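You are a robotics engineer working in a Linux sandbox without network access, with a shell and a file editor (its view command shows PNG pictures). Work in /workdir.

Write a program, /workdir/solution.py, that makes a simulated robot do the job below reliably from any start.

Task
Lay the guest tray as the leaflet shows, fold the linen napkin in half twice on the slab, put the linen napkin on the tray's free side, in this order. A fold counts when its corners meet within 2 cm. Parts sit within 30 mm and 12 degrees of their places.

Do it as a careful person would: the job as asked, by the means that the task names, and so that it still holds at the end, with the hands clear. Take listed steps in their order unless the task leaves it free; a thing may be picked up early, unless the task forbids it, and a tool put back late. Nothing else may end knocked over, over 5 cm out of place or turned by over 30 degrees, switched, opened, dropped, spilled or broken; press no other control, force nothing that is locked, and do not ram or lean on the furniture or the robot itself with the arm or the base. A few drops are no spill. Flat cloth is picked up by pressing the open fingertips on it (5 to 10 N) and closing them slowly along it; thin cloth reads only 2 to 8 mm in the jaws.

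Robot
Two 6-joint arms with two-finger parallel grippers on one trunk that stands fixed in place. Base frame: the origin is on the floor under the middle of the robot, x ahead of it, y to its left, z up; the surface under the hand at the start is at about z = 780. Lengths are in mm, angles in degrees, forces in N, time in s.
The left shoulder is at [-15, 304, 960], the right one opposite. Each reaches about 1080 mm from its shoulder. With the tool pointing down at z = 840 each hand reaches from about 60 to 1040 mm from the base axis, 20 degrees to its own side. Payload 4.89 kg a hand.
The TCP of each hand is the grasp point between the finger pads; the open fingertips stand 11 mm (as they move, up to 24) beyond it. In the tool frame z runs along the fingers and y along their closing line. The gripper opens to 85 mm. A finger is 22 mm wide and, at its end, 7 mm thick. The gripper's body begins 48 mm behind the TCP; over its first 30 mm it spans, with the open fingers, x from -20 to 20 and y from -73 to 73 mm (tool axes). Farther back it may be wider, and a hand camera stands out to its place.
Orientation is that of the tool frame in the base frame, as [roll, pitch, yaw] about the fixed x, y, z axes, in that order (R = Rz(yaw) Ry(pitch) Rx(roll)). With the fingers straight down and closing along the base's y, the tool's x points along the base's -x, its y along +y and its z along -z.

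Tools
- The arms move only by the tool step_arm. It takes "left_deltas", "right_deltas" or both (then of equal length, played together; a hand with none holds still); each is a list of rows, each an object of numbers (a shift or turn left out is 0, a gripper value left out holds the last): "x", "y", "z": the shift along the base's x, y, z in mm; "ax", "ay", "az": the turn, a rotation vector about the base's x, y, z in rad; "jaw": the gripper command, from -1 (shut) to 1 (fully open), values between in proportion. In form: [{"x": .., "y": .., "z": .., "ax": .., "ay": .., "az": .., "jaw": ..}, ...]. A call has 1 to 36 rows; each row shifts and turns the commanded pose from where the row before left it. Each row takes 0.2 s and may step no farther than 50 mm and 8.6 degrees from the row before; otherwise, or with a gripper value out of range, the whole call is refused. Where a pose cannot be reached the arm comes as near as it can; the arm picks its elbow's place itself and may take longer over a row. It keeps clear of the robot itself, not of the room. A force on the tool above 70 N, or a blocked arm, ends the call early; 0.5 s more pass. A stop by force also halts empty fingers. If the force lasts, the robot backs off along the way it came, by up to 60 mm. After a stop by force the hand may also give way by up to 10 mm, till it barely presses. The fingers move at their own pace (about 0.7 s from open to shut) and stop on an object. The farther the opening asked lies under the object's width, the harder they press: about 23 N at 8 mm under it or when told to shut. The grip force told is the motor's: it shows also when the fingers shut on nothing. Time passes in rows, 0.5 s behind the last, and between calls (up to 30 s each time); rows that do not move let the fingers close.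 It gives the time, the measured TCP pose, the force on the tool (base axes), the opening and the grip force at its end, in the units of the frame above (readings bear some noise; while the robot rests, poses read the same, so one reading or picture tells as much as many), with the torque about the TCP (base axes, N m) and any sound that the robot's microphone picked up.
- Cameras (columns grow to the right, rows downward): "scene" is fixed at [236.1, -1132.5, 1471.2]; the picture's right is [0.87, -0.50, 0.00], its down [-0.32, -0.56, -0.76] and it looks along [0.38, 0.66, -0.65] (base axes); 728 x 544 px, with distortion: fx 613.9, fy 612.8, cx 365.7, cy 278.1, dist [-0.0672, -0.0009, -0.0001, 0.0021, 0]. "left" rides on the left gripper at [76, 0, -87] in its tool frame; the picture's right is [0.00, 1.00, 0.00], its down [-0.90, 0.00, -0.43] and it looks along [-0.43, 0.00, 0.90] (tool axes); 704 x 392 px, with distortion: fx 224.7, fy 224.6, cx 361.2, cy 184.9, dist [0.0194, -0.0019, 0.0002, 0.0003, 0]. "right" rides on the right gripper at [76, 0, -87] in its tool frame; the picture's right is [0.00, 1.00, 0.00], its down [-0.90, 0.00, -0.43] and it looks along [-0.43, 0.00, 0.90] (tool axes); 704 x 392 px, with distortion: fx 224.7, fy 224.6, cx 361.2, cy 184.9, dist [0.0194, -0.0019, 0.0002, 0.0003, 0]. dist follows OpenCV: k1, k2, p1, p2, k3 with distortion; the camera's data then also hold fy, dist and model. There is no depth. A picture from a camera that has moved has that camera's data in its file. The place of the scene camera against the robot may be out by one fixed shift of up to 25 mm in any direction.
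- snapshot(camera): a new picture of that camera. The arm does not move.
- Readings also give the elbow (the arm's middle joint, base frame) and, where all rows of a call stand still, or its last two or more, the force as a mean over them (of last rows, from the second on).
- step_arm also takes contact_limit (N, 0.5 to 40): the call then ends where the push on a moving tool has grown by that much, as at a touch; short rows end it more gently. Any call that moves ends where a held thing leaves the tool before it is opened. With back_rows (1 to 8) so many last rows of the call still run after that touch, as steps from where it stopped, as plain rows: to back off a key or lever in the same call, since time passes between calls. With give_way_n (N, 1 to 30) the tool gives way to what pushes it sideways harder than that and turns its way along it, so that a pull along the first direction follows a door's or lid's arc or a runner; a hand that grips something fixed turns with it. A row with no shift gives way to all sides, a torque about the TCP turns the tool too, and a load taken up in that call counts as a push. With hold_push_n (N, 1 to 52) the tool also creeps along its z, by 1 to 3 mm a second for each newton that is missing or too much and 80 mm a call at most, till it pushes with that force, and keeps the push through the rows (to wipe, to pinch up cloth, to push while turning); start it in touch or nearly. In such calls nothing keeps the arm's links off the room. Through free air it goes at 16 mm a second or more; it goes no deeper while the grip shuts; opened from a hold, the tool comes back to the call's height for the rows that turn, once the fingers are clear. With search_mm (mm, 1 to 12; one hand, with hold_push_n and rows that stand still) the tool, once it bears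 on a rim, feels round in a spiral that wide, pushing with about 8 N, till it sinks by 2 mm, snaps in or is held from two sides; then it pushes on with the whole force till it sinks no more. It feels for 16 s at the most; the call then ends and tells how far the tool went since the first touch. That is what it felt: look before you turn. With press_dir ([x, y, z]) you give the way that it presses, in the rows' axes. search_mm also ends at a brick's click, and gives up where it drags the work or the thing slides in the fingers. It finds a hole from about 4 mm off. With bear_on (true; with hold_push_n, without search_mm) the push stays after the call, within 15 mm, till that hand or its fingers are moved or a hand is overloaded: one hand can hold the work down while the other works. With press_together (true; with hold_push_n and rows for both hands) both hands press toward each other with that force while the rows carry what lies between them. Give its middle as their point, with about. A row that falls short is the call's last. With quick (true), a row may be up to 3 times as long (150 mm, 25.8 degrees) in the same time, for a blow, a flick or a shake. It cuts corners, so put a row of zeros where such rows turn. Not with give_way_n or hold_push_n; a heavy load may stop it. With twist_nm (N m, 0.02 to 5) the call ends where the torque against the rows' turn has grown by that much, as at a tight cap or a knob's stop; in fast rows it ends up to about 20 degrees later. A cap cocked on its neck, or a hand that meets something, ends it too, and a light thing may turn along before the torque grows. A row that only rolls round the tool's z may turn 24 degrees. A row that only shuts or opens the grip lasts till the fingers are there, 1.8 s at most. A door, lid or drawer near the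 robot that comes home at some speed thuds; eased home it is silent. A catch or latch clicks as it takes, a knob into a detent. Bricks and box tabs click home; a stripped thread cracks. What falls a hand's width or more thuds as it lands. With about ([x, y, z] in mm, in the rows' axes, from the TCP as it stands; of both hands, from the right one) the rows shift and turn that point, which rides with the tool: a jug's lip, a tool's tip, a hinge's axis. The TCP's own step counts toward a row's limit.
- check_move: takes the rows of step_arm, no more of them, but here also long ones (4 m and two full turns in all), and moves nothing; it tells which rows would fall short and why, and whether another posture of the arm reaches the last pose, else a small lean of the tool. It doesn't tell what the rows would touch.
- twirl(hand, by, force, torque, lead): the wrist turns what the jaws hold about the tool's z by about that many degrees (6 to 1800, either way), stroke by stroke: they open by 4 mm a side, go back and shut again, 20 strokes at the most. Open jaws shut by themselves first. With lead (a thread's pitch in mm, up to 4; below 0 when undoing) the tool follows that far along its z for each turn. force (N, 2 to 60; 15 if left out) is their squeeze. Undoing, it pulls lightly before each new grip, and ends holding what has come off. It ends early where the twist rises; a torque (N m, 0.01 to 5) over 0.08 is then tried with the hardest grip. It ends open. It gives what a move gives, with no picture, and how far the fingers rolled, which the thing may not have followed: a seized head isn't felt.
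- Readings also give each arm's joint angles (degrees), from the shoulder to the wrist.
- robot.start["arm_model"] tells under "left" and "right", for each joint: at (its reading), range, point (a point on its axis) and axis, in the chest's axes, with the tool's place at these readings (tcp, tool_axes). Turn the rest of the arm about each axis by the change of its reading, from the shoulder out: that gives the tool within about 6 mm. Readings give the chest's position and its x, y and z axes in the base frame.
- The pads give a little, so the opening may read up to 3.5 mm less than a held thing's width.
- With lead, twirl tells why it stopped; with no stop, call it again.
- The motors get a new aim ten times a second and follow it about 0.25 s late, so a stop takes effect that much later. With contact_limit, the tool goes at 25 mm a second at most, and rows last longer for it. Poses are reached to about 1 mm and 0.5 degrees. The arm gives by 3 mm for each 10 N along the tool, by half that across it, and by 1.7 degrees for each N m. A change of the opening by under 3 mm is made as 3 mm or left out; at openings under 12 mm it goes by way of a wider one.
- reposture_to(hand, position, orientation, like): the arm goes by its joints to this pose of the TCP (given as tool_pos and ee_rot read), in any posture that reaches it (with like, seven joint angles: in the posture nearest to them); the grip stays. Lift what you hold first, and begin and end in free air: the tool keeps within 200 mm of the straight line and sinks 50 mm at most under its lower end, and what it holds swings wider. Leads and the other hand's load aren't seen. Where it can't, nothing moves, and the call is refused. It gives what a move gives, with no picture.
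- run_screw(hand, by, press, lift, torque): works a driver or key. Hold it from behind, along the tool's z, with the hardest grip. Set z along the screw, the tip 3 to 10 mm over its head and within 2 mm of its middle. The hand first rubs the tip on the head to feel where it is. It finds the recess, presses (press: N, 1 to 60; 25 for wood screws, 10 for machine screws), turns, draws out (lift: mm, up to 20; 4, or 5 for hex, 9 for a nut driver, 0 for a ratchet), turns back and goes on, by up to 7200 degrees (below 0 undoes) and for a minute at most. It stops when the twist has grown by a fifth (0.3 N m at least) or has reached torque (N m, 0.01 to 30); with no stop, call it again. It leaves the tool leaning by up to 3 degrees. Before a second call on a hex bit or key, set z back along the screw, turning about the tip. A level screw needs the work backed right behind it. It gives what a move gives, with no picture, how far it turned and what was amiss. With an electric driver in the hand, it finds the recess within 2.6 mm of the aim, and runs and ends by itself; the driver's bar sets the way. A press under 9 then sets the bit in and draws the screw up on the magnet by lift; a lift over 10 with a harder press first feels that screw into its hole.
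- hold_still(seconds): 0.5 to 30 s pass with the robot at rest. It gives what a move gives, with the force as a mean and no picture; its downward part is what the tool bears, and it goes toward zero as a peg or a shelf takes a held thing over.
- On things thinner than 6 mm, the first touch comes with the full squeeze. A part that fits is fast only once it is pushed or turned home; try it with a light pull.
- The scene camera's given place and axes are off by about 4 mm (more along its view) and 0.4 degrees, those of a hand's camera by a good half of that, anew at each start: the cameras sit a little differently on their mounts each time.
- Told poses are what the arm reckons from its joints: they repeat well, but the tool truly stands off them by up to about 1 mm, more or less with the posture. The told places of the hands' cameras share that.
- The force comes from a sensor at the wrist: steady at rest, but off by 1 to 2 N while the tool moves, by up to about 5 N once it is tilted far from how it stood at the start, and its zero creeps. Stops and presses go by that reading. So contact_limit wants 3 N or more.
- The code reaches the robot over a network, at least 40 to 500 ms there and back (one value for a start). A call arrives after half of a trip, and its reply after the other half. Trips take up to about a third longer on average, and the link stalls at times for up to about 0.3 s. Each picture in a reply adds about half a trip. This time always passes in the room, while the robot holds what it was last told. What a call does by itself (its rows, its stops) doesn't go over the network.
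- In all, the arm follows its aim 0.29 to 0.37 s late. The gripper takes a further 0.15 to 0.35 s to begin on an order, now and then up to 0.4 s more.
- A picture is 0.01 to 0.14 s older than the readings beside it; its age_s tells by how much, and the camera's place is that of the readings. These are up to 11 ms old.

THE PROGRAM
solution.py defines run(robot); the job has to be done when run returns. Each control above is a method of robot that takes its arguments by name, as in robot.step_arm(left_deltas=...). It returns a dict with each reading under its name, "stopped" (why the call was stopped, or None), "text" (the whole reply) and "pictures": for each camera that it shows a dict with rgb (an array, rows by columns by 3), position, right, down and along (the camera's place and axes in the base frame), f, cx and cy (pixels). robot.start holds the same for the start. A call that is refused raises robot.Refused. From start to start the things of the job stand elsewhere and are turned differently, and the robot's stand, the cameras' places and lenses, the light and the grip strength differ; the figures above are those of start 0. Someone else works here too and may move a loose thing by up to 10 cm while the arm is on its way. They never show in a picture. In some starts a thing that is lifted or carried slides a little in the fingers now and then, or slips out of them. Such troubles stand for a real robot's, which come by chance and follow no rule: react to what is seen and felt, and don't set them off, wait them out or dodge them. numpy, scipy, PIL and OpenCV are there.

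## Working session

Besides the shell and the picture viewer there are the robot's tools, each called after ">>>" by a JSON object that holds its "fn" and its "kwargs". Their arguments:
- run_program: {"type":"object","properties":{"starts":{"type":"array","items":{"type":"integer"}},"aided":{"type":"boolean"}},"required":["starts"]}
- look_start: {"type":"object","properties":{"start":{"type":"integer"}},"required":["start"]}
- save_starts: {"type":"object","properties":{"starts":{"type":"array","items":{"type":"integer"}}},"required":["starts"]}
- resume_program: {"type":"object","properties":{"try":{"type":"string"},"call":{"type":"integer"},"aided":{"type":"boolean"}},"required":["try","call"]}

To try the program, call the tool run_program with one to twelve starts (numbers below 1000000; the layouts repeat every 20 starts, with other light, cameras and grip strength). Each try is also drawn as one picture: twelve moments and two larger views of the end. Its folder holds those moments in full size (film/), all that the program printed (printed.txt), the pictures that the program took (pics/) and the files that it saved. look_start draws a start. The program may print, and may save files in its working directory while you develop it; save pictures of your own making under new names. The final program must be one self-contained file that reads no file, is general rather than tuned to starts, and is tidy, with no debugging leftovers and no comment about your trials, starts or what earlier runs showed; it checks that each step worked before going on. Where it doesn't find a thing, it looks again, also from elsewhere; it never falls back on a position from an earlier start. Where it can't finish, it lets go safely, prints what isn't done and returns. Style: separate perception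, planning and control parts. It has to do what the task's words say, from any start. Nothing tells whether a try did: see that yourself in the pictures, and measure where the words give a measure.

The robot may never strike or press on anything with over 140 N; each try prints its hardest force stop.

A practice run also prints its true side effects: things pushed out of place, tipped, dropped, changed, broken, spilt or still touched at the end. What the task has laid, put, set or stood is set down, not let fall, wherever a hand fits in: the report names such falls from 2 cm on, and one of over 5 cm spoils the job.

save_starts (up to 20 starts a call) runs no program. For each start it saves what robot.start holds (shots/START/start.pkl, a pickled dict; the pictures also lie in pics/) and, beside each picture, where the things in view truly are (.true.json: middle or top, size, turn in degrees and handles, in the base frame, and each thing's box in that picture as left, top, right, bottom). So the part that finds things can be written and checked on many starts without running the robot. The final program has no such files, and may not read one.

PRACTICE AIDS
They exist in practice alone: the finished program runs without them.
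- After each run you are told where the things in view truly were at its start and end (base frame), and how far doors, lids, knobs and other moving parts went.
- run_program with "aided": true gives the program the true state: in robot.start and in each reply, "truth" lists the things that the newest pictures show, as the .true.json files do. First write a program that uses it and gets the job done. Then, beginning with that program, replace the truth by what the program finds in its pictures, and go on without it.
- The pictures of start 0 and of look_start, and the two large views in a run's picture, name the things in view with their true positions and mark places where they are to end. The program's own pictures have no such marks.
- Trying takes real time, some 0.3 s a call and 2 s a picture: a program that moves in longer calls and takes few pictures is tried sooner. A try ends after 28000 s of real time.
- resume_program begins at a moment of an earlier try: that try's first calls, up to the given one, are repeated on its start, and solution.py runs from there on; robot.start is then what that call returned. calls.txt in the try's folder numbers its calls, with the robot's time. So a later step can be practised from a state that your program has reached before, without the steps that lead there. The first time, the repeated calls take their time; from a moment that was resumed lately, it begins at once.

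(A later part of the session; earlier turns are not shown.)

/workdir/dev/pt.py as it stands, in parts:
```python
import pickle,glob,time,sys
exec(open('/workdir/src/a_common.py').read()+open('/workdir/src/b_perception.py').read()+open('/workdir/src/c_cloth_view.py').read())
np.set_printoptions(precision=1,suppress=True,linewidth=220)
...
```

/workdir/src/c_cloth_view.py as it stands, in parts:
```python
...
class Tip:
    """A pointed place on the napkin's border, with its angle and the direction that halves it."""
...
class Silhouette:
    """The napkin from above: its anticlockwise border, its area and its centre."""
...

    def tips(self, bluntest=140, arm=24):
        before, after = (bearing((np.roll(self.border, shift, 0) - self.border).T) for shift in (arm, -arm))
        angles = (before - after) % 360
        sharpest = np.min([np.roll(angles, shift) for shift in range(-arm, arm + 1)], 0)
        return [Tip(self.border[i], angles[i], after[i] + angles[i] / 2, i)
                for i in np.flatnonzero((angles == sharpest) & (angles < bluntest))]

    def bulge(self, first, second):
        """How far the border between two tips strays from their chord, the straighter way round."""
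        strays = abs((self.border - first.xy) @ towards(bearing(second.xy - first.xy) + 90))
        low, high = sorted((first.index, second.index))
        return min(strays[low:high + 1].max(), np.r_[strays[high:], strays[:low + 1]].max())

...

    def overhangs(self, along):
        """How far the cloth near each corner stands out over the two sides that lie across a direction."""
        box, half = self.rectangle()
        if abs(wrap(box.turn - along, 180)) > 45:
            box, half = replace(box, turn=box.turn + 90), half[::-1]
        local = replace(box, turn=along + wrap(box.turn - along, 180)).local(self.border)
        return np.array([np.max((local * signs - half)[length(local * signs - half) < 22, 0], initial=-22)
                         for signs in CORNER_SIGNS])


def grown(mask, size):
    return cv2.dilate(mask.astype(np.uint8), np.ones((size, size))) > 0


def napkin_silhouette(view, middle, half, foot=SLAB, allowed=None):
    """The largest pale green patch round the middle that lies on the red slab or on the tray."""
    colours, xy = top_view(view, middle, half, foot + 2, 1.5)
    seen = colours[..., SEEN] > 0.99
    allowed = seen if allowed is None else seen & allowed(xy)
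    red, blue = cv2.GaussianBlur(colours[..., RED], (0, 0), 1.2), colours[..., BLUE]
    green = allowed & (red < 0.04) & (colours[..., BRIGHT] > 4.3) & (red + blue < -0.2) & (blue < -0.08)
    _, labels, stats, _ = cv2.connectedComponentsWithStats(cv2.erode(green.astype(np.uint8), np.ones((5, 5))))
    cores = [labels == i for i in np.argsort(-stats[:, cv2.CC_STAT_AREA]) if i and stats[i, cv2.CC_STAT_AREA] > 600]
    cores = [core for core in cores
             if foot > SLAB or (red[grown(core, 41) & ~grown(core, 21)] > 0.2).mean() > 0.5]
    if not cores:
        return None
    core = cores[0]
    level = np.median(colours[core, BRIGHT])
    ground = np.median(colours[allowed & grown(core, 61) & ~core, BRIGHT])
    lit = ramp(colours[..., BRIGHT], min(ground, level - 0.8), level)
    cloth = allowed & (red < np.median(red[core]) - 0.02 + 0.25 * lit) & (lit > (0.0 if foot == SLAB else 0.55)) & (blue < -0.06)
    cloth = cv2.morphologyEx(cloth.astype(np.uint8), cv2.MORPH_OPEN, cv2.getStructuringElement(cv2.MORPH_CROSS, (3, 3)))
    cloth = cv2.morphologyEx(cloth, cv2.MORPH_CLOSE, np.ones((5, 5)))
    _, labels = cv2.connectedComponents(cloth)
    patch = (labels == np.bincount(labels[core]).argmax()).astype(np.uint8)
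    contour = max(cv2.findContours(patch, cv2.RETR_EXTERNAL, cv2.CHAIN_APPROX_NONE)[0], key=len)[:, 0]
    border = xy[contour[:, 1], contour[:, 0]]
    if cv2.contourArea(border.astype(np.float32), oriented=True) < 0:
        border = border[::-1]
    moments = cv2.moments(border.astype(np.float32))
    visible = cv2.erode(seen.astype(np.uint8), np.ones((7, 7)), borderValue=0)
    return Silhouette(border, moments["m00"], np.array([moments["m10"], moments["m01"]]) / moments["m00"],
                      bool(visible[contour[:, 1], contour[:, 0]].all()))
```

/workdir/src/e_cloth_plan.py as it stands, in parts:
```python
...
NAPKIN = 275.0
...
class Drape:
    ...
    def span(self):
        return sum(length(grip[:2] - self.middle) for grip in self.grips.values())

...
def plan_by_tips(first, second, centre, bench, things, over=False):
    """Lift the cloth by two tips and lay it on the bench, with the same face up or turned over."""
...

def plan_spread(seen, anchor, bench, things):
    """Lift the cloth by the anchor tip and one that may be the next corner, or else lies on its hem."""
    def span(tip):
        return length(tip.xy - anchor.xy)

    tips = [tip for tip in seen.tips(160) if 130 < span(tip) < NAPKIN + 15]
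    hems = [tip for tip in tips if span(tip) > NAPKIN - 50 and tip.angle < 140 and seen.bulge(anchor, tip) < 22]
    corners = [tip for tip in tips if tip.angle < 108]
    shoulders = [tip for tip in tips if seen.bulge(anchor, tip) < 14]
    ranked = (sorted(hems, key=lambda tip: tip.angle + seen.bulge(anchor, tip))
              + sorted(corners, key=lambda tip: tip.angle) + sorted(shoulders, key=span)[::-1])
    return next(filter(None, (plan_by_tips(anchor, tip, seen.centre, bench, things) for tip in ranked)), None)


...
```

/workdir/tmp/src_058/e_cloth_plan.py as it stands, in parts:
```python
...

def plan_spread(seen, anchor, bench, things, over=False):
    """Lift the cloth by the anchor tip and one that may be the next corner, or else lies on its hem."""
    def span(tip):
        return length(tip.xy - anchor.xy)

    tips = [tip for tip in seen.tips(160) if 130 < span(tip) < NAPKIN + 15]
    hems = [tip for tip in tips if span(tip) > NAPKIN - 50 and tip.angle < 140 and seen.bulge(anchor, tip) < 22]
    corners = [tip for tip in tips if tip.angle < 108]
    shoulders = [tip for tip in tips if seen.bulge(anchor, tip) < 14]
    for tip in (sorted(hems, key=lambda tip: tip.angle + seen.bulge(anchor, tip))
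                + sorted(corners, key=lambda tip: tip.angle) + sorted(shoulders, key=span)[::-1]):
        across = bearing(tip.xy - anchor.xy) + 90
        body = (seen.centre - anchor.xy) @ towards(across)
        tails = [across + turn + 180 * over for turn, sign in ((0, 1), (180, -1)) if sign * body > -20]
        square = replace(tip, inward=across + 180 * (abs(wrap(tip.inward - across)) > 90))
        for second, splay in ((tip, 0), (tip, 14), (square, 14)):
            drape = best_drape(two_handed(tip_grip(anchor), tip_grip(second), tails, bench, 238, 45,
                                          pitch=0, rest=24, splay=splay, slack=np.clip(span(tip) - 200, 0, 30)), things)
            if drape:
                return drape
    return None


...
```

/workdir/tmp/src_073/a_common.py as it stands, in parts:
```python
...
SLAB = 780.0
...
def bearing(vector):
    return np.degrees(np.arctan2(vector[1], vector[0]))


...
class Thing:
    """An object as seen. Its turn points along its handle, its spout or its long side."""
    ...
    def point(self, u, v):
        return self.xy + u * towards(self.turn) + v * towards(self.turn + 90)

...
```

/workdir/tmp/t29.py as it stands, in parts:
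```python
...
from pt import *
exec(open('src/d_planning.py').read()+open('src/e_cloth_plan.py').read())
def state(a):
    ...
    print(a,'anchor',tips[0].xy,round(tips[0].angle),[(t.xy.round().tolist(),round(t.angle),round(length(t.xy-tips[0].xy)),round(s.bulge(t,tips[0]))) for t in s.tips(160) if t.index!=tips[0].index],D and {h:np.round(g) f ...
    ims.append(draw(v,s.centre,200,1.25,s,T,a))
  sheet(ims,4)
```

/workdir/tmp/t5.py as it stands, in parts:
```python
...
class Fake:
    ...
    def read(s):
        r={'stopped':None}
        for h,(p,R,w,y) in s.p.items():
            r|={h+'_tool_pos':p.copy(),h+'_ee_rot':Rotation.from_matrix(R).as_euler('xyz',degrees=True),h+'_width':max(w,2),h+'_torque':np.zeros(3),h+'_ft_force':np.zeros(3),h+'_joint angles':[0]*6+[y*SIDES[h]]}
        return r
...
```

```bash
cd /workdir && cp -r src tmp/src_077 && python3 - <<'E'
import re
def sub(f,a,b):
    s=open(f).read(); assert s.count(a)==1,(f,a,s.count(a)); open(f,'w').write(s.replace(a,b))
c='src/c_cloth_view.py'
sub(c,'''    def tips(self, bluntest=140, arm=24):
        before, after = (bearing((np.roll(self.border, shift, 0) - self.border).T) for shift in (arm, -arm))
        angles = (before - after) % 360
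        sharpest = np.min([np.roll(angles, shift) for shift in range(-arm, arm + 1)], 0)
        return [Tip(self.border[i], angles[i], after[i] + angles[i] / 2, i)
                for i in np.flatnonzero((angles == sharpest) & (angles < bluntest))]
''','''    def points(self):
        """Every point of the border, taken as a tip."""
        before, after = (bearing((np.roll(self.border, shift, 0) - self.border).T) for shift in (24, -24))
        angles = (before - after) % 360
        return [Tip(xy, angles[i], after[i] + angles[i] / 2, i) for i, xy in enumerate(self.border)]

    def tips(self, bluntest=140):
        """The points at which the border is sharpest."""
        points = self.points()
        order = np.argsort(np.argsort([point.angle for point in points]))
        sharpest = order == np.min([np.roll(order, shift) for shift in range(-24, 25)], 0)
        return [point for point in points if sharpest[point.index] and point.angle < bluntest]
''')
sub(c,'''    def overhangs(self, along):''','''    def bluntness(self, corner):
        """How wide the last 7 mm of cloth toward a corner are: a tucked tip leaves a broad end."""
        local = Thing("napkin", corner, bearing(corner - self.centre)).local(self.border)
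        return np.ptp(local[local[:, 0] > local[:, 0].max() - 7, 1])

    def overhangs(self, along):''')
sub(c,'''    cores = [labels == i for i in np.argsort(-stats[:, cv2.CC_STAT_AREA]) if i and stats[i, cv2.CC_STAT_AREA] > 600]
    cores = [core for core in cores
             if foot > SLAB or (red[grown(core, 41) & ~grown(core, 21)] > 0.2).mean() > 0.5]
    if not cores:
        return None
    core = cores[0]
''','''    cores = [labels == i for i in range(1, len(stats)) if stats[i, cv2.CC_STAT_AREA] > 600]
    cores = [core for core in cores if foot > SLAB or (red[grown(core, 41) & ~grown(core, 21)] > 0.2).mean() > 0.35]
    if not cores:
        return None
    core = max(cores, key=lambda core: np.sum(0.05 - red[core]))
''')
sub(c,'''    return Silhouette(border, moments["m00"], np.array([moments["m10"], moments["m01"]]) / moments["m00"],
                      bool(visible[contour[:, 1], contour[:, 0]].all()))
''','''    whole = bool(visible[contour[:, 1], contour[:, 0]].all())
    if moments["m00"] < (9000 if whole else 2000):
        return None
    return Silhouette(border, moments["m00"], np.array([moments["m10"], moments["m01"]]) / moments["m00"], whole)
''')
sub(c,'The largest pale green patch round','The main pale green patch round')
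e='src/e_cloth_plan.py'
sub(e,'''def plan_spread(seen, anchor, bench, things):''','''def plan_spread(seen, anchor, bench, things, over=False):''')
sub(e,'''    ranked = (sorted(hems, key=lambda tip: tip.angle + seen.bulge(anchor, tip))
              + sorted(corners, key=lambda tip: tip.angle) + sorted(shoulders, key=span)[::-1])
    return next(filter(None, (plan_by_tips(anchor, tip, seen.centre, bench, things) for tip in ranked)), None)
''','''    others = [tip for tip in seen.points()[::12] if 135 < span(tip) < NAPKIN and seen.bulge(anchor, tip) < 24]
    ranked = (sorted(hems, key=lambda tip: max(tip.angle, 85) + seen.bulge(anchor, tip) + 1.5 * abs(span(tip) - 268))
              + sorted(corners, key=lambda tip: tip.angle) + sorted(shoulders, key=span)[::-1]
              + sorted(others, key=lambda tip: 6 * seen.bulge(anchor, tip) - span(tip))[:5])
    return next(filter(None, (plan_by_tips(anchor, tip, seen.centre, bench, things, over) for tip in ranked)), None)
''')
E
sed -i 's/print(a,.anchor.*/print(a,"anchor",tips[0].xy,D and {h:np.round(g) for h,g in D.grips.items()})/; s/ims.append(draw(v,s.centre,200,1.25,s,T,a))/ims.append(draw(v,s.centre,200,1.5,None,T,a,marks=[np.array(g[:2]) for g in D.grips.values()] if D else []))/; s/sheet(ims,4)/sheet(ims,5)/' tmp/t29.py; sed -n 30,45p dev/pt.py; grep -E "seen 37|DRAPE" runs/077_start119/log.txt | head -4 | cut -c1-200; python tmp/t29.py 077s118:44 077s118:45 077s118:46 077s114:37 077s114:48 077s110:45 077s110:47 077s111:50 077s114:47 077s112:57 2>&1 | tail -12
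```

```text
        for p in sil.border[::3]: cv2.circle(im,px(p),0,(255,80,0))
        for t in sil.tips(): cv2.line(im,px(t.xy),px(t.xy+12*towards(t.inward)),(0,255,255))
    for t in T or []:
        for i,k in enumerate(t.get('own_corners',[]) if t['name']=='linen napkin' else []):
            cv2.circle(im,px(k),3,(0,0,255),1); cv2.putText(im,f'{i}:{int(k[2]-780)}',px(k),0,0.35,(255,0,255))
    for m in marks: cv2.drawMarker(im,px(m),(255,255,255),cv2.MARKER_CROSS,8)
    cv2.putText(im,text,(3,12),0,0.4,(0,255,255)); return im
def sheet(ims,cols,f='/workdir/tmp/a.png'):
    while len(ims)%cols: ims.append(ims[0]*0)
    cv2.imwrite(f,np.vstack([np.hstack(ims[i:i+cols]) for i in range(0,len(ims),cols)]))
[211] DRAPE spread {'right': [509.0, -617.0, 1.0]} tail -89 end [492.9 272.5] head 125 hang 345 room [20.  18.9]
[258] DRAPE spread {'left': [653.0, 95.0, 73.0]} tail 163 end [492.9  82.5] head -125 hang 345 room [20.  15.2]
[300]   seen 37 area 0.55 True rect [582.8 198.9] 194.0 [173.1 159.5] gaps [-16.1  33.1  12.3  -9.2] [[471, 293, 781], [494, 35, 781], [606, 175, 782], [735, 278, 783]]
[300] DRAPE spread {'left': [708.0, 254.0, -54.0], 'right': [493.0, 267.0, 40.0]} tail 266 end [500.2 187.5] head 180 hang 238 room [20.   5.8]
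077s118:44 anchor [571.5 -90.5] None
077s118:45 anchor [639.5 173.5] {'left': array([628., 146., -22.]), 'right': array([560.,  72.,  57.])}
077s118:46 anchor [ 622.5 -116. ] {'right': array([615., -87.,  14.]), 'left': array([645.,   3., -80.])}
077s114:37 anchor [401.   19.5] None
077s114:48 anchor [631.5 291. ] {'left': array([615., 266., -34.]), 'right': array([510., 219.,  18.])}
077s110:45 anchor [480. 172.] {'left': array([503., 153.,  51.]), 'right': array([542., -66., -31.])}
077s110:47 anchor [729.5 146. ] {'right': array([707., 127., -50.]), 'left': array([486., 165.,  39.])}
077s111:50 anchor [493.  323.5] {'left': array([516., 304.,  50.]), 'right': array([531.,  79., -50.])}
077s114:47 anchor [614.5  27. ] {'right': array([597.,  51.,  37.]), 'left': array([593., 275., -38.])}
077s112:57 anchor [730.  210.5] {'left': array([700., 211.,  88.]), 'right': array([508.,  98.,   9.])}
```

```bash
cd /workdir && wc -l src/* && cat build.sh && cat dev/variants.py && cat src/h_napkin.py
```

```text
  104 src/a_common.py
  220 src/b_perception.py
  119 src/c_cloth_view.py
  246 src/d_planning.py
  232 src/e_cloth_plan.py
  155 src/f_control.py
  222 src/g_tray.py
  272 src/h_napkin.py
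 1570 total
#!/bin/bash
# ./build.sh          final file;  ./build.sh dev   with logging wrapper and dev/variants.py
cd /workdir; cat src/*.py > solution.py
if [ "$1" = dev ]; then cat dev/variants.py dev/exp.py dev/wrap.py >> solution.py; rm -f tmp/v/*; fi
python -m py_compile solution.py && wc -l solution.py
VARIANTS = [dict(ASKEW=i in (2, 7)) for i in range(12)]
RESUME, SNAP, AT, CAP, VIEWS = None, False, (392., 38.), 930, False
FAST = False


def _survey(s):
    T = s.arms.readings['truth']; cups = []
    for t in T:
        k = {v: k for k, v in _NAME.items()}.get(t['name']) or ('napkin' if 'napkin' in t['name'] else None)
        if not k or k == 'leaflet': continue
        c, y = np.array(t['centre'][:2]), t.get('yaw', 0)
        if k == 'cup': cups.append(Thing(k, c - 13.5 * towards(y), y))
        else: s.known[k] = Thing(k, c, y - 90 * (k == 'creamer') - 180 * (k == 'tray' and y > 0))
    s.known['cup 1'], s.known['cup 2'] = sorted(cups, key=lambda c: -c.xy[1])
    s.known['surroundings'] = replace(s.tray, kind='surroundings')
    s.find_leaflet()
    for h in HANDS: s.known['saucer'] = s.calibrate(h, s.known['saucer'])
    for k in ('cup 2', 'creamer', 'tea cake', 'rice cake'): LEAFLET.pop(k)
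if FAST: Table.survey = _survey


def _resume(robot):
    arms = Arms(robot); table = Table(arms)
    tray = Thing('tray', np.array([437., -347.]), -90)
    table.known = {'tray': tray, 'surroundings': replace(tray, kind='surroundings', xy=tray.xy + (0, 40)), 'leaflet': Thing('leaflet', np.array([778., -259.]), -95)}
    for n, (uv, t) in dict(LEAFLET).items(): table.known[n] = Thing(n.rstrip(' 12'), tray.point(*uv), -90 + t, 783)
    arms.camera_offsets = {'left': np.array([-1.3, -1.9, 0]), 'right': np.array([3, 1.9, 0])}
    napkin = Napkin(arms, table); napkin.spine = -90
    globals()[RESUME](napkin, *([] if napkin.look(np.array(AT), 330) else []))
# ---------------------------------------------------------------- the job: the napkin

class Napkin:
    """Spreads, folds and serves the napkin, and looks at it after every move."""

    def __init__(self, arms, table):
        self.arms, self.table = arms, table
        self.seen, self.draped, self.setbacks = None, False, 0
        # The directions in which the cloth's own corners and the spine of its second fold lie.
        self.corner_side, self.spine = 90, None

    @property
    def things(self):
        return self.table.things("napkin")

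    @property
    def bench(self):
        return bench_of(self.table.tray)

    @property
    def leeway(self):
        """By how much the checks ease toward what the job allows, once the cloth has been handled a lot."""
        return np.clip(0.6 * (self.setbacks - 3), 0, 4)

    def look(self, xy, distance=400, **manner):
        table = self.table
        for _ in range(3):
            view = table.look_at(xy, distance, ahead=0.17, **manner)
            seen = napkin_silhouette(view, xy, 300, table.foot_at(xy, "napkin"), table.is_slab)
            if seen and seen.whole:
                break
            if not seen:
                table.overviews.clear()
                table.search("napkin", xy)
            xy, distance = seen.centre if seen else table.known["napkin"].xy, 470
        if not seen:
            raise Failure("the napkin is not to be seen")
        self.seen, table.known["napkin"] = seen, Thing("napkin", seen.centre)
        return seen

    def measure(self):
        """The napkin's rectangle from two opposite sides, which cancels the camera's offset."""
        (first, half), (second, other_half) = (self.look(self.seen.centre, 380, hand="left", yaw=yaw).rectangle()
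                                               for yaw in (90, -90))
        turn = first.turn + wrap(second.turn - first.turn, 90) / 2
        return replace(first, xy=(first.xy + second.xy) / 2, turn=turn), (half + other_half) / 2

    def curled_corners(self, limit):
        """The corners that stand up, as told by how far they shift between views from two sides."""
        box, half = self.seen.rectangle()
        along = 90 + wrap(box.turn, 90)
        views = [self.table.look_at(box.xy + aside * towards(along), 390, ahead=0.17, yaw=along - 90) for aside in (-190, 190)]
        seen = [napkin_silhouette(view, box.xy, 300, allowed=self.table.is_slab) for view in views]
        if not all(seen):
            return []
        parallax = (views[1].position - views[0].position)[:2] @ towards(along) / (views[0].position[2] - SLAB)
        heights = (seen[0].overhangs(along) - seen[1].overhangs(along)) * CORNER_SIGNS[:, 0] / parallax
        corners = corners_of(replace(box, turn=along), half if abs(wrap(box.turn - along, 180)) < 45 else half[::-1])
        return [(corner, height) for corner, height in zip(corners, heights) if height > limit]

    def carry(self, drape, stretch=False):
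        """Pinch, lift and lay the cloth. Returns the hands that laid it and still hold it."""
        arms, hands = self.arms, list(drape.grips)

        def follow(way, **options):
            return arms.move({hand: [poses[hand] for poses in way] for hand in hands}, **options)

        if not arms.travel(drape.hover(SLAB + 70), self.things, drape.bite):
            return []
        follow([drape.hover(SLAB + 6)], step=20)
        if not (arms.pinch(drape.slackening()) if drape.bite == BITE else arms.gather(hands)):
            return []
        more = -drape.slack
        if not (follow(drape.lifting(more)[:1], step=20) and arms.holding(hands)):
            follow([drape.poses(drape.middle, SLAB + 12, 0, more)], step=20)
            return []
        if follow(drape.lifting(more)[1:], step=30) and arms.holding(hands) and stretch:
            follow(drape.lifting(345 - drape.span)[-1:], step=1.6, contact_limit=3.5)
            more = length(fingertips(arms.pose(hands[0])) - fingertips(arms.pose(hands[1]))) - drape.span - 8
            follow(drape.lifting(more)[-1:])
        for _ in hands:
            if not any(arms.holding([hand]) for hand in hands) or follow(drape.laying(more), step=22):
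                break
        return [hand for hand in hands if arms.holding([hand])]

    def set_tips_down(self, hands, centre):
        """Set held tips down moving inward, and stroke them out, so that they are not tucked under."""
        paths, shifts = {}, {}
        for hand in hands:
            p = self.arms.pose(hand)
            tip, closing = fingertips(p), towards(p[3] + 90)
            out = closing * np.clip(1.5 * (closing @ towards(bearing(tip - centre))), -1, 1)
            lean = towards(p[3]) * (towards(p[3]) @ p[4:])
            paths[hand] = [tip_pose(tip - back * out, SLAB + z, p[3], lean) for back, z in ((0, 18), (14, 5))]
            shifts[hand] = 39 * out
        self.arms.move(paths, step=6)
        self.arms.smooth(shifts, 0, 50)

    def let_go(self, drape, laid):
        self.arms.withdraw(drape.grips, 35)
        if laid:
            self.draped, self.corner_side = True, drape.heading + 180
        self.look(drape.laid_centre if laid else self.seen.centre)

    def lay_out(self, drape):
        holding = self.carry(drape, stretch=len(drape.grips) == 2)
        if holding:
            self.set_tips_down(holding, drape.laid_centre)
        else:
            self.arms.grip(drape.grips, 30)
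        self.let_go(drape, bool(holding))

    def blunt_corners(self, limit):
        """The corners that the cloth does not fill, each with its gap."""
        corners = corners_of(*self.seen.rectangle())
        return [(corner, gap) for corner, gap in zip(corners, self.seen.gaps(corners)) if gap > limit]

    def stroke(self, corner, inset, opening):
        inward = bearing(self.seen.centre - corner)
        for hand, above in plan_stroke(corner + inset * towards(inward), inward, self.things).items():
            self.arms.travel({hand: above}, self.things, opening)
            self.arms.move({hand: [raised(above, -62)]}, step=20)
            self.arms.smooth({hand: max(inset - 42, 10) * towards(inward + 180)}, opening, 70, 6)
            self.arms.withdraw([hand], 30)

    def press_curls(self, limit):
        """Stroke corners down that stand up; True if none is left."""
        for _ in range(2):
            corners = self.curled_corners(limit + self.leeway)
            if not corners:
                return True
            for corner, _ in corners:
                self.stroke(corner, 35, 0)
            self.look(self.seen.centre)
        return not self.curled_corners(limit + 2 + self.leeway)

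    def iron(self):
        """Stroke the corners out; True if the napkin then lies flat and square."""
        for inset, opening, limit in ((52, 0, 7), (40, 26, 9), (35, 0, 9)):
            corners = self.blunt_corners(limit)
            for corner, gap in corners:
                self.stroke(corner, max(inset, 2 * gap + 10), opening)
            if corners:
                self.look(self.seen.centre)
            if not self.lies_open() or self.blunt_corners(22) and opening:
                return False

        def is_square():
            return self.has_shape((NAPKIN, NAPKIN), 13, 12, 9)

        return is_square() and self.press_curls(8) and is_square()

    def lies_open(self):
        return self.seen.area > 0.86 * NAPKIN ** 2 and self.seen.rectangle()[1][1] > NAPKIN / 2 - 12

    def spread(self):
        """Hang the napkin by tips until it lies open: what trails behind a drape is a true corner."""
        spreads = 0
        for _ in range(20):
            on_bench = self.draped and length(self.seen.centre - self.bench) < 200
            if on_bench and self.lies_open():
                if self.iron():
                    return
                self.setbacks += 1
            drape = plan_turning_over(self.seen, self.bench, self.things) if self.lies_open() else None
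            tips = sorted(self.seen.tips(), key=lambda tip: tip.angle / 3 - tip.xy @ towards(self.corner_side))
            if not drape and on_bench and tips and (spreads < 4 or self.seen.area > 0.7 * NAPKIN ** 2):
                drape = plan_spread(self.seen, tips[0], self.bench, self.things)
            spreads = spreads + 1 if drape else 0
            self.lay_out(drape or plan_hang(self.seen, tips, self.bench, self.things))
        raise Failure("the napkin does not lie open")

    def has_shape(self, sides, under, over, gap):
        """Whether the napkin was last seen as a full rectangle with about these sides."""
        excess = 2 * self.seen.rectangle()[1] - sides
        return max(-excess.min() - under, excess.max() - over) < self.leeway and not self.blunt_corners(gap + self.leeway)

    def fold_once(self):
        drape = plan_first_fold(*self.measure(), self.corner_side, self.bench, self.things)
        if not drape:
            return False
        holding = self.carry(drape)
        self.arms.grip(HANDS, 30)
        self.let_go(drape, bool(holding))
        return len(holding) == 2 and self.has_shape((NAPKIN, NAPKIN / 2), 10, 8, 10) and self.press_curls(10)

    def fold_again(self):
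        self.table.check_tray()
        drape = plan_second_fold(*self.measure(), self.table.tray, self.things)
        if not drape:
            return False
        holding = self.carry(drape)
        self.arms.grip(HANDS, 20)
        self.arms.withdraw(HANDS, 50)
        if not holding:
            self.look(self.seen.centre)
            return False
        self.draped, self.spine = False, drape.heading
        self.corner_side = self.spine + 135 * np.sign(wrap(self.corner_side - self.spine))
        self.look_at_square(drape.laid_centre)
        return len(holding) == 2 and self.is_folded(5.5)

    def look_at_square(self, xy):
        """The twice folded napkin, its turn pointing to its spine."""
        box, _ = self.look(xy, 230, hand="right", yaw=self.spine).rectangle()
        return replace(box, turn=self.spine + wrap(box.turn - self.spine, 90), foot=self.table.foot_at(box.xy, "napkin"))

    def is_folded(self, gap):
        """Plies that are out of register widen the square and leave gaps at its corners."""
        return self.has_shape((NAPKIN / 2, NAPKIN / 2), 6.5, 10, gap)

    def tow(self, grasp, *way):
        """Draw the napkin along the way by a pleat. Returns where its middle should then be."""
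        arms = self.arms
        arms.travel({"right": raised(grasp, 46)}, self.things, PLEAT)
        arms.move({"right": [grasp]}, step=15)
        if arms.pleat("right") and arms.haul("right", way):
            arms.smooth({"right": np.zeros(2)}, 12, PLEAT + 16, 6)
        else:
            arms.grip(["right"], 30)
        middle = fingertips(arms.pose("right")) - (NAPKIN / 4 - PLEAT_INSET) * towards(self.spine)
        arms.withdraw(["right"], 50)
        return middle

    def slide(self, first, last):
        arms = self.arms
        arms.travel({"right": raised(first, 46)}, self.things, BITE)
        arms.move({"right": [first]}, step=15)
        arms.press({"right": rows_between(in_steps([[first, last]], 6, 3)[0]) + [row()] * 2}, 5)
        arms.withdraw(["right"], 50)
        return self.table.tray.point(*FREE_SIDE)

    def serve(self):
        """Bring the folded napkin to the tray's free side; True if it lies there, still folded."""
        table, xy = self.table, self.seen.centre
        for attempt in range(6):
            table.check_tray()
            square = self.look_at_square(xy)
            off, askew = length(table.tray.local(square.xy) - FREE_SIDE), abs(wrap(square.turn - table.tray.turn))
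            if off < 19 + attempt and askew < 8.5 + attempt / 2:
                return self.is_folded(6.5)
            plan, act = (plan_slide, self.slide) if off < 80 else (plan_tow, self.tow)
            way = self.has_shape((NAPKIN / 2, NAPKIN / 2), 20, 16, 16) and plan(square, table.tray, self.things)
            if not way:
                break
            xy = act(*way)
        return False

    def fold_and_serve(self):
        self.look(self.table.known["napkin"].xy, 360)
        for _ in range(9):
            self.spread()
            if self.fold_once() and self.fold_again() and self.serve():
                return
            self.setbacks += 1
        raise Failure("the napkin's corners do not meet")


def run(robot):
    arms = Arms(robot)
    table = Table(arms)
    steps = {"laying the tray": lambda: lay_tray(arms, table),
             "folding the napkin and putting it on the tray": Napkin(arms, table).fold_and_serve,
             "the last check of the tray": lambda: check_laid_tray(arms, table)}
    try:
        for name, step in list(steps.items()):
            step()
            del steps[name]
    except (Failure, robot.Refused) as trouble:
        print(f"Stopped: {trouble}. Not done: {'; '.join(steps)}.")
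        arms.set_down()
    arms.travel({}, table.things())
```

```bash
cd /workdir && cat src/e_cloth_plan.py
```

```text
# ---------------------------------------------------------------- planning: the napkin

NAPKIN = 275.0
# The openings from which the jaws gather one ply and two.
BITE, WIDE_BITE = 40.0, 68.0
# The folded napkin is taken by a pleat: the opening that gathers it, and how far it is behind the spine.
PLEAT, PLEAT_INSET = 61.0, 26.0
# The pleat's way along the tray: place, height, and the lean that keeps its ridge in line with the trailing edge.
TOW = ((-300, 18, 5), (-260, 37, 13), (-200, 37, 13), (-150, 33, 6), (-100, 26, -2), (-60, 18, -4), (-43, 14, 0))


def bench_of(tray):
    """The middle of the slab's stretch left of the tray, which both hands reach."""
    return np.array([max(tray.xy[0] + 35, 545), tray.xy[1] + 460])


def corners_of(box, half):
    return np.array([box.point(*(half * signs)) for signs in CORNER_SIGNS])


@dataclass
class Drape:
    """Pinch cloth, lift it, turn it and lay it down, so that it trails behind the hands.

    grips holds each hand's (x, y, yaw). The cloth lies toward `tail` from them and hangs down by
    `hang`. It is laid by moving toward `heading`, dragged by `drag`, until the hands are at `end`,
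    `rest` above the slab. The fingers lean toward each other by `splay`, and back by the two
    `pitches`, at the beginning and at the end of the laying.
    """
    grips: dict
    tail: float
    end: np.ndarray
    heading: float
    hang: float
    drag: float
    height: float = 40
    rest: float = 24
    pitches: tuple = (0, 0)
    splay: float = 0
    slack: float = 0
    bite: float = BITE

    @property
    def middle(self):
        return np.mean([grip[:2] for grip in self.grips.values()], 0)

    @property
    def span(self):
        return sum(length(grip[:2] - self.middle) for grip in self.grips.values())

    @property
    def laid_centre(self):
        return self.end - self.hang / 2 * towards(self.heading)

    def poses(self, xy, z, turned, stretch=0.0, pitch=0.0, opening=0.0):
        turn = turned * wrap(self.heading + 180 - self.tail)
        frame, poses = Thing("napkin", xy, turn), {}
        for hand, (x, y, yaw) in self.grips.items():
            offset = (x, y) - self.middle
            point = frame.point(*(offset + stretch / 2 * offset / max(length(offset), 1)))
            lean = self.splay * (xy - point) / max(length(offset), 1) - pitch * towards(self.heading)
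            ridge = towards(yaw + turn)
            free = np.outer(ridge, ridge) if opening else np.eye(2)
            poses[hand] = within_reach(
                hand, lambda more: tip_pose(point, z, yaw + turn, free @ (lean + more), opening), point)
        return poses

    def hover(self, z):
        return self.poses(self.middle, z, 0, opening=self.bite)

    def slackening(self):
        """The hands' shifts that leave enough cloth between them for their inner fingers to gather."""
        return {hand: self.slack * (self.middle - grip[:2]) / max(self.span, 1) for hand, grip in self.grips.items()}

    def lifting(self, stretch=0.0):
        top = SLAB + self.hang + self.height
        start = self.end - (self.hang + self.drag + 20) * towards(self.heading)
        return [self.poses(self.middle, SLAB + 60, 0, stretch)] + [
            self.poses(self.middle + (start - self.middle) * share, top, share, stretch, share * self.pitches[0])
            for share in (0, 0.33, 0.67, 1)]

    def laying(self, stretch=0.0):
        heights = self.hang * np.array([1, 0.92, 0.62, 0.25, 0])
        backs = heights + self.drag * np.array([1, 0.7, 0.25, 0.1, 0]) - [0, 0, 12, 12, 0]
        pitches = np.interp((0, 0.1, 0.5, 0.9, 1), (0, 1), self.pitches)
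        return [self.poses(self.end - back * towards(self.heading), SLAB + z, 1, stretch, pitch)
                for back, z, pitch in zip(backs, heights + [12, 0, 0, 0, self.rest], pitches)]

    def merit(self, things):
        """The least room on the way, up to what is ample, and that less a little for turning and leaning."""
        first = self.hover(SLAB + 5)
        slackened = {hand: shifted(first[hand], at_height(shift, 0.0)) for hand, shift in self.slackening().items()}
        room = min(room_at(first, things, self.bite), room_at(slackened, things, self.bite), 20)
        for poses in self.lifting(-self.slack) + self.laying() if room > 0 else ():
            room = min(room, room_at(poses, things, 0))
        awkward = sum(abs(p[3]) / 60 + length(p[4:]) / 2 for p in first.values())
        askew = abs(wrap(self.heading, 180)) / 10 * (len(first) - 1)
        return room, room - awkward - askew - abs(wrap(self.heading + 180 - self.tail)) / 30


def best_drape(drapes, things, flips=(0, 180)):
    """The best of the drapes, with each hand either way round; None if there is no room for any."""
    options = []
    for drape in drapes:
        for turns in product(flips, repeat=len(drape.grips)):
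            grips = {hand: (x, y, unwound(hand, pose((x, y), SLAB, yaw + turn))[3])
                     for (hand, (x, y, yaw)), turn in zip(drape.grips.items(), turns)}
            room, merit = replace(drape, grips=grips).merit(things)
            if room > 0:
                options.append((merit, replace(drape, grips=grips)))
    return max(options, key=lambda option: option[0])[1] if options else None


def tip_grip(tip):
    """Where a tip of the cloth is pinched, and the yaw that closes the jaws along it."""
    return (*(tip.xy + 30 * towards(tip.inward)), tip.inward + 90)


def plan_hang(seen, tips, bench, things):
    """Lift the cloth by the first tip that a hand can take, or else anywhere, and draw it out on the bench."""
    ends = (((-100, 85), 125), ((-100, -105), -125))
    others = [Tip(xy + share * (seen.centre - xy), 180, bearing(seen.centre - xy), 0)
              for share in (0, 0.4) for xy in seen.border[::len(seen.border) // 12]]
    for tip in tips + others:
        drape = best_drape([Drape({hand: tip_grip(tip)}, tip.inward, bench + end, heading, 345, 25, height=100)
                            for hand in HANDS for end, heading in ends], things)
        if drape:
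            return drape
    raise Failure("the napkin is out of reach")


def two_handed(first, second, tails, centre, hang, drag, headings, **manner):
    """Drapes with the two grips, that leave the middle of what hangs near the centre."""
    return [Drape(dict(zip(hands, (first, second))), tail, centre + (hang / 2 - 15) * towards(heading) + (drag / 4, 0),
                  heading, hang, drag, **manner)
            for hands in (HANDS, HANDS[::-1]) for tail in tails for heading in headings
            if abs(wrap(heading + 180 - tail)) < 100]


def plan_by_tips(first, second, centre, bench, things, over=False):
    """Lift the cloth by two tips and lay it on the bench, with the same face up or turned over."""
    across = bearing(second.xy - first.xy) + 90
    body = (centre - first.xy) @ towards(across)
    tails = [across + turn + 180 * over for turn, sign in ((0, 1), (180, -1)) if sign * body > -20]
    square = replace(second, inward=across + 180 * (abs(wrap(second.inward - across)) > 90))
    for tip, splay in ((second, 0), (second, 14), (square, 14)):
        drape = best_drape(two_handed(tip_grip(first), tip_grip(tip), tails, bench, 238, 45, (0, 180, -25, 25, 155, 205),
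                                      splay=splay, slack=np.clip(length(tip.xy - first.xy) - 200, 0, 30)), things)
        if drape:
            return drape
    return None


def plan_spread(seen, anchor, bench, things, over=False):
    """Lift the cloth by the anchor tip and one that may be the next corner, or else lies on its hem."""
    def span(tip):
        return length(tip.xy - anchor.xy)

    tips = [tip for tip in seen.tips(160) if 130 < span(tip) < NAPKIN + 15]
    hems = [tip for tip in tips if span(tip) > NAPKIN - 50 and tip.angle < 140 and seen.bulge(anchor, tip) < 22]
    corners = [tip for tip in tips if tip.angle < 108]
    shoulders = [tip for tip in tips if seen.bulge(anchor, tip) < 14]
    others = [tip for tip in seen.points()[::12] if 135 < span(tip) < NAPKIN and seen.bulge(anchor, tip) < 24]
    ranked = (sorted(hems, key=lambda tip: max(tip.angle, 85) + seen.bulge(anchor, tip) + 1.5 * abs(span(tip) - 268))
              + sorted(corners, key=lambda tip: tip.angle) + sorted(shoulders, key=span)[::-1]
              + sorted(others, key=lambda tip: 6 * seen.bulge(anchor, tip) - span(tip))[:5])
    return next(filter(None, (plan_by_tips(anchor, tip, seen.centre, bench, things, over) for tip in ranked)), None)


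def plan_turning_over(seen, bench, things):
    """Lift the open cloth by its best two corners and lay it the other way up, which brings tucks on top."""
    corners = corners_of(*seen.rectangle())
    gaps, inwards = np.maximum(seen.gaps(corners), 0), bearing((seen.centre - corners).T)
    tips = [Tip(corner + gap * towards(inward), 90, inward, 0) for corner, gap, inward in zip(corners, gaps, inwards)]
    return next(filter(None, (plan_by_tips(tips[i - 1], tips[i], seen.centre, bench, things, over=True)
                              for i in np.argsort(gaps + np.roll(gaps, 1)))), None)


def plan_stroke(xy, inward, things):
    """The hand, and its pose above the point, that opens its fingertips along a corner's diagonal."""
    drape = best_drape([Drape({hand: (*xy, inward + 90)}, inward, xy + 30 * towards(inward), inward + 180, 20, 0)
                        for hand in HANDS], things)
    return drape.hover(SLAB + 70) if drape else {}


def plan_first_fold(box, half, smooth_side, bench, things):
    """Lift the middle line by its ends and lay both halves down together, the smoother one below."""
    for headings in ((22, 202), (8, 188, 35, 215)):
        drapes = []
        for axis, sign in product((0, 1), (1, -1)):
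            line, below = box.turn + 90 * axis, box.turn + 90 * axis + 90 * sign
            smooth = np.cos(np.radians(below - smooth_side))
            middle = box.xy + smooth * (half[1 - axis] - NAPKIN / 2 + 2) * towards(below)
            grips = [(*(middle + end * (half[axis] - 18) * towards(line)), line) for end in (1, -1)]
            drapes += two_handed(*grips, [below + 180], bench, 116, 150, headings, pitches=(0, 10), rest=7)
        drape = (best_drape([drape for drape in drapes if abs(wrap(drape.tail - smooth_side)) > 120], things)
                 or best_drape(drapes, things))
        if drape:
            return drape
    return None


def plan_second_fold(box, half, tray, things):
    """Lift the strip's middle by its ends, the cameras outward, and lay it in line with the tray's free side."""
    line = wrap(box.turn + 90, 180)
    near, far = (box.xy + end * (half[1] - 18) * towards(line) for end in (-1, 1))
    drapes = [Drape({"right": (*near, line), "left": (*far, line + 180)}, line + 90, tray.point(u, FREE_SIDE[1] + v),
                    tray.turn + askew, 111.5, drag, rest=16, pitches=(30, 30), splay=15, bite=WIDE_BITE)
              for u, v, askew, drag in ((-345, 0, 0, 90), (-320, 0, 0, 70), (-320, 10, 8, 60), (-320, 20, 16, 60),
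                                        (-345, 50, 0, 90), (-345, 100, 0, 90))]
    return next(filter(None, (best_drape([drape], things, flips=(0,)) for drape in drapes)), None)


def plan_tow(square, tray, things):
    """The right hand's low way from a pleat at the spine, over the rim, to the free side; None if it is barred."""
    pleat = square.point(NAPKIN / 4 - PLEAT_INSET, 0)
    grasp = tip_pose(pleat, square.foot + 14, square.turn, opening=PLEAT)
    way = [tip_pose(tray.point(u, FREE_SIDE[1]), SLAB + z, tray.turn, lean * towards(tray.turn), 12)
           for u, z, lean in TOW if u > tray.local(pleat)[0] + 10]
    if room_at({"right": grasp}, things, PLEAT) > 0 and room_along({"right": [grasp] + way}, things, 12) > 0:
        return [grasp] + way
    return None


def plan_slide(square, tray, things):
    """The right hand's poses before and after it slides the napkin home on the tray; None if it is barred."""
    goal = Thing("napkin", tray.point(*FREE_SIDE), tray.turn)
    for point, yaw in product(((0, 0), (35, 0), (-35, 0), (0, -35), (0, 35)), (0, 90)):
        way = [tip_pose(t.point(*point), TRAY_FLOOR + 14, t.turn + yaw, opening=BITE) for t in (square, goal)]
        if min(room_at({"right": p}, things, BITE) for p in way) > 5:
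            return way
    return None
```

```bash
cd /workdir && cat src/c_cloth_view.py
```

```text
CORNER_SIGNS = np.array([(1, 1), (-1, 1), (-1, -1), (1, -1)])


def top_view(view, middle, half, z, cell=2.0):
    """The view's channels on a level square (rows along x, columns along y), and its points."""
    ticks = np.arange(-half, half + 1, cell)
    xy = middle + grid(ticks, ticks).reshape(len(ticks), len(ticks), 2)
    return view.colours(at_height(xy, z)), xy


@dataclass
class Tip:
    """A pointed place on the napkin's border, with its angle and the direction that halves it."""
    xy: np.ndarray
    angle: float
    inward: float
    index: int


@dataclass
class Silhouette:
    """The napkin from above: its anticlockwise border, its area and its centre."""
    border: np.ndarray
    area: float
    centre: np.ndarray
    whole: bool

    def points(self):
        """Every point of the border, taken as a tip."""
        before, after = (bearing((np.roll(self.border, shift, 0) - self.border).T) for shift in (24, -24))
        angles = (before - after) % 360
        return [Tip(xy, angles[i], after[i] + angles[i] / 2, i) for i, xy in enumerate(self.border)]

    def tips(self, bluntest=140):
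        """The points at which the border is sharpest."""
        points = self.points()
        order = np.argsort(np.argsort([point.angle for point in points]))
        sharpest = order == np.min([np.roll(order, shift) for shift in range(-24, 25)], 0)
        return [point for point in points if sharpest[point.index] and point.angle < bluntest]

    def bulge(self, first, second):
        """How far the border between two tips strays from their chord, the straighter way round."""
        strays = abs((self.border - first.xy) @ towards(bearing(second.xy - first.xy) + 90))
        low, high = sorted((first.index, second.index))
        return min(strays[low:high + 1].max(), np.r_[strays[high:], strays[:low + 1]].max())

    def rectangle(self):
        """The rectangle along the middles of its sides, as a thing with its two half lengths."""
        _, _, turn = cv2.minAreaRect(self.border.astype(np.float32))
        box = Thing("napkin", self.centre, turn)
        for _ in range(3):
            local = box.local(self.border)
            half = abs(local).max(0)
            ends, slopes = np.zeros((2, 2, 2))
            for axis, (k, sign) in product((0, 1), enumerate((-1, 1))):
                side = local[(sign * local[:, axis] > 0) & (abs(local[:, 1 - axis]) < 0.7 * half[1 - axis])]
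                slopes[axis, k], ends[axis, k] = np.polyfit(side[:, 1 - axis], side[:, axis], 1)
            lean = np.average(slopes.mean(1) * [-1, 1], weights=half[::-1] ** 2)
            box = replace(box, xy=box.point(*ends.mean(1)), turn=box.turn + np.degrees(np.arctan(lean)))
        half = np.diff(ends)[:, 0] / 2
        return (box, half) if half[0] > half[1] else (replace(box, turn=box.turn + 90), half[::-1])

    def gaps(self, points):
        """How far each point lies outside of the border."""
        border = self.border.astype(np.float32)
        return np.array([-cv2.pointPolygonTest(border, tuple(map(float, xy)), True) for xy in points])

    def bluntness(self, corner):
        """How wide the last 7 mm of cloth toward a corner are: a tucked tip leaves a broad end."""
        local = Thing("napkin", corner, bearing(corner - self.centre)).local(self.border)
        return np.ptp(local[local[:, 0] > local[:, 0].max() - 7, 1])

    def overhangs(self, along):
        """How far the cloth near each corner stands out over the two sides that lie across a direction."""
        box, half = self.rectangle()
        if abs(wrap(box.turn - along, 180)) > 45:
            box, half = replace(box, turn=box.turn + 90), half[::-1]
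        local = replace(box, turn=along + wrap(box.turn - along, 180)).local(self.border)
        return np.array([np.max((local * signs - half)[length(local * signs - half) < 22, 0], initial=-22)
                         for signs in CORNER_SIGNS])


def grown(mask, size):
    return cv2.dilate(mask.astype(np.uint8), np.ones((size, size))) > 0


def napkin_silhouette(view, middle, half, foot=SLAB, allowed=None):
    """The main pale green patch round the middle that lies on the red slab or on the tray."""
    colours, xy = top_view(view, middle, half, foot + 2, 1.5)
    seen = colours[..., SEEN] > 0.99
    allowed = seen if allowed is None else seen & allowed(xy)
    red, blue = cv2.GaussianBlur(colours[..., RED], (0, 0), 1.2), colours[..., BLUE]
    green = allowed & (red < 0.04) & (colours[..., BRIGHT] > 4.3) & (red + blue < -0.2) & (blue < -0.08)
    _, labels, stats, _ = cv2.connectedComponentsWithStats(cv2.erode(green.astype(np.uint8), np.ones((5, 5))))
    cores = [labels == i for i in range(1, len(stats)) if stats[i, cv2.CC_STAT_AREA] > 600]
    cores = [core for core in cores if foot > SLAB or (red[grown(core, 41) & ~grown(core, 21)] > 0.2).mean() > 0.35]
    if not cores:
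        return None
    core = max(cores, key=lambda core: np.sum(0.05 - red[core]))
    level = np.median(colours[core, BRIGHT])
    ground = np.median(colours[allowed & grown(core, 61) & ~core, BRIGHT])
    lit = ramp(colours[..., BRIGHT], min(ground, level - 0.8), level)
    cloth = allowed & (red < np.median(red[core]) - 0.02 + 0.25 * lit) & (lit > (0.0 if foot == SLAB else 0.55)) & (blue < -0.06)
    cloth = cv2.morphologyEx(cloth.astype(np.uint8), cv2.MORPH_OPEN, cv2.getStructuringElement(cv2.MORPH_CROSS, (3, 3)))
    cloth = cv2.morphologyEx(cloth, cv2.MORPH_CLOSE, np.ones((5, 5)))
    _, labels = cv2.connectedComponents(cloth)
    patch = (labels == np.bincount(labels[core]).argmax()).astype(np.uint8)
    contour = max(cv2.findContours(patch, cv2.RETR_EXTERNAL, cv2.CHAIN_APPROX_NONE)[0], key=len)[:, 0]
    border = xy[contour[:, 1], contour[:, 0]]
    if cv2.contourArea(border.astype(np.float32), oriented=True) < 0:
        border = border[::-1]
    moments = cv2.moments(border.astype(np.float32))
    visible = cv2.erode(seen.astype(np.uint8), np.ones((7, 7)), borderValue=0)
    whole = bool(visible[contour[:, 1], contour[:, 0]].all())
    if moments["m00"] < (9000 if whole else 2000):
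        return None
    return Silhouette(border, moments["m00"], np.array([moments["m10"], moments["m01"]]) / moments["m00"], whole)
```

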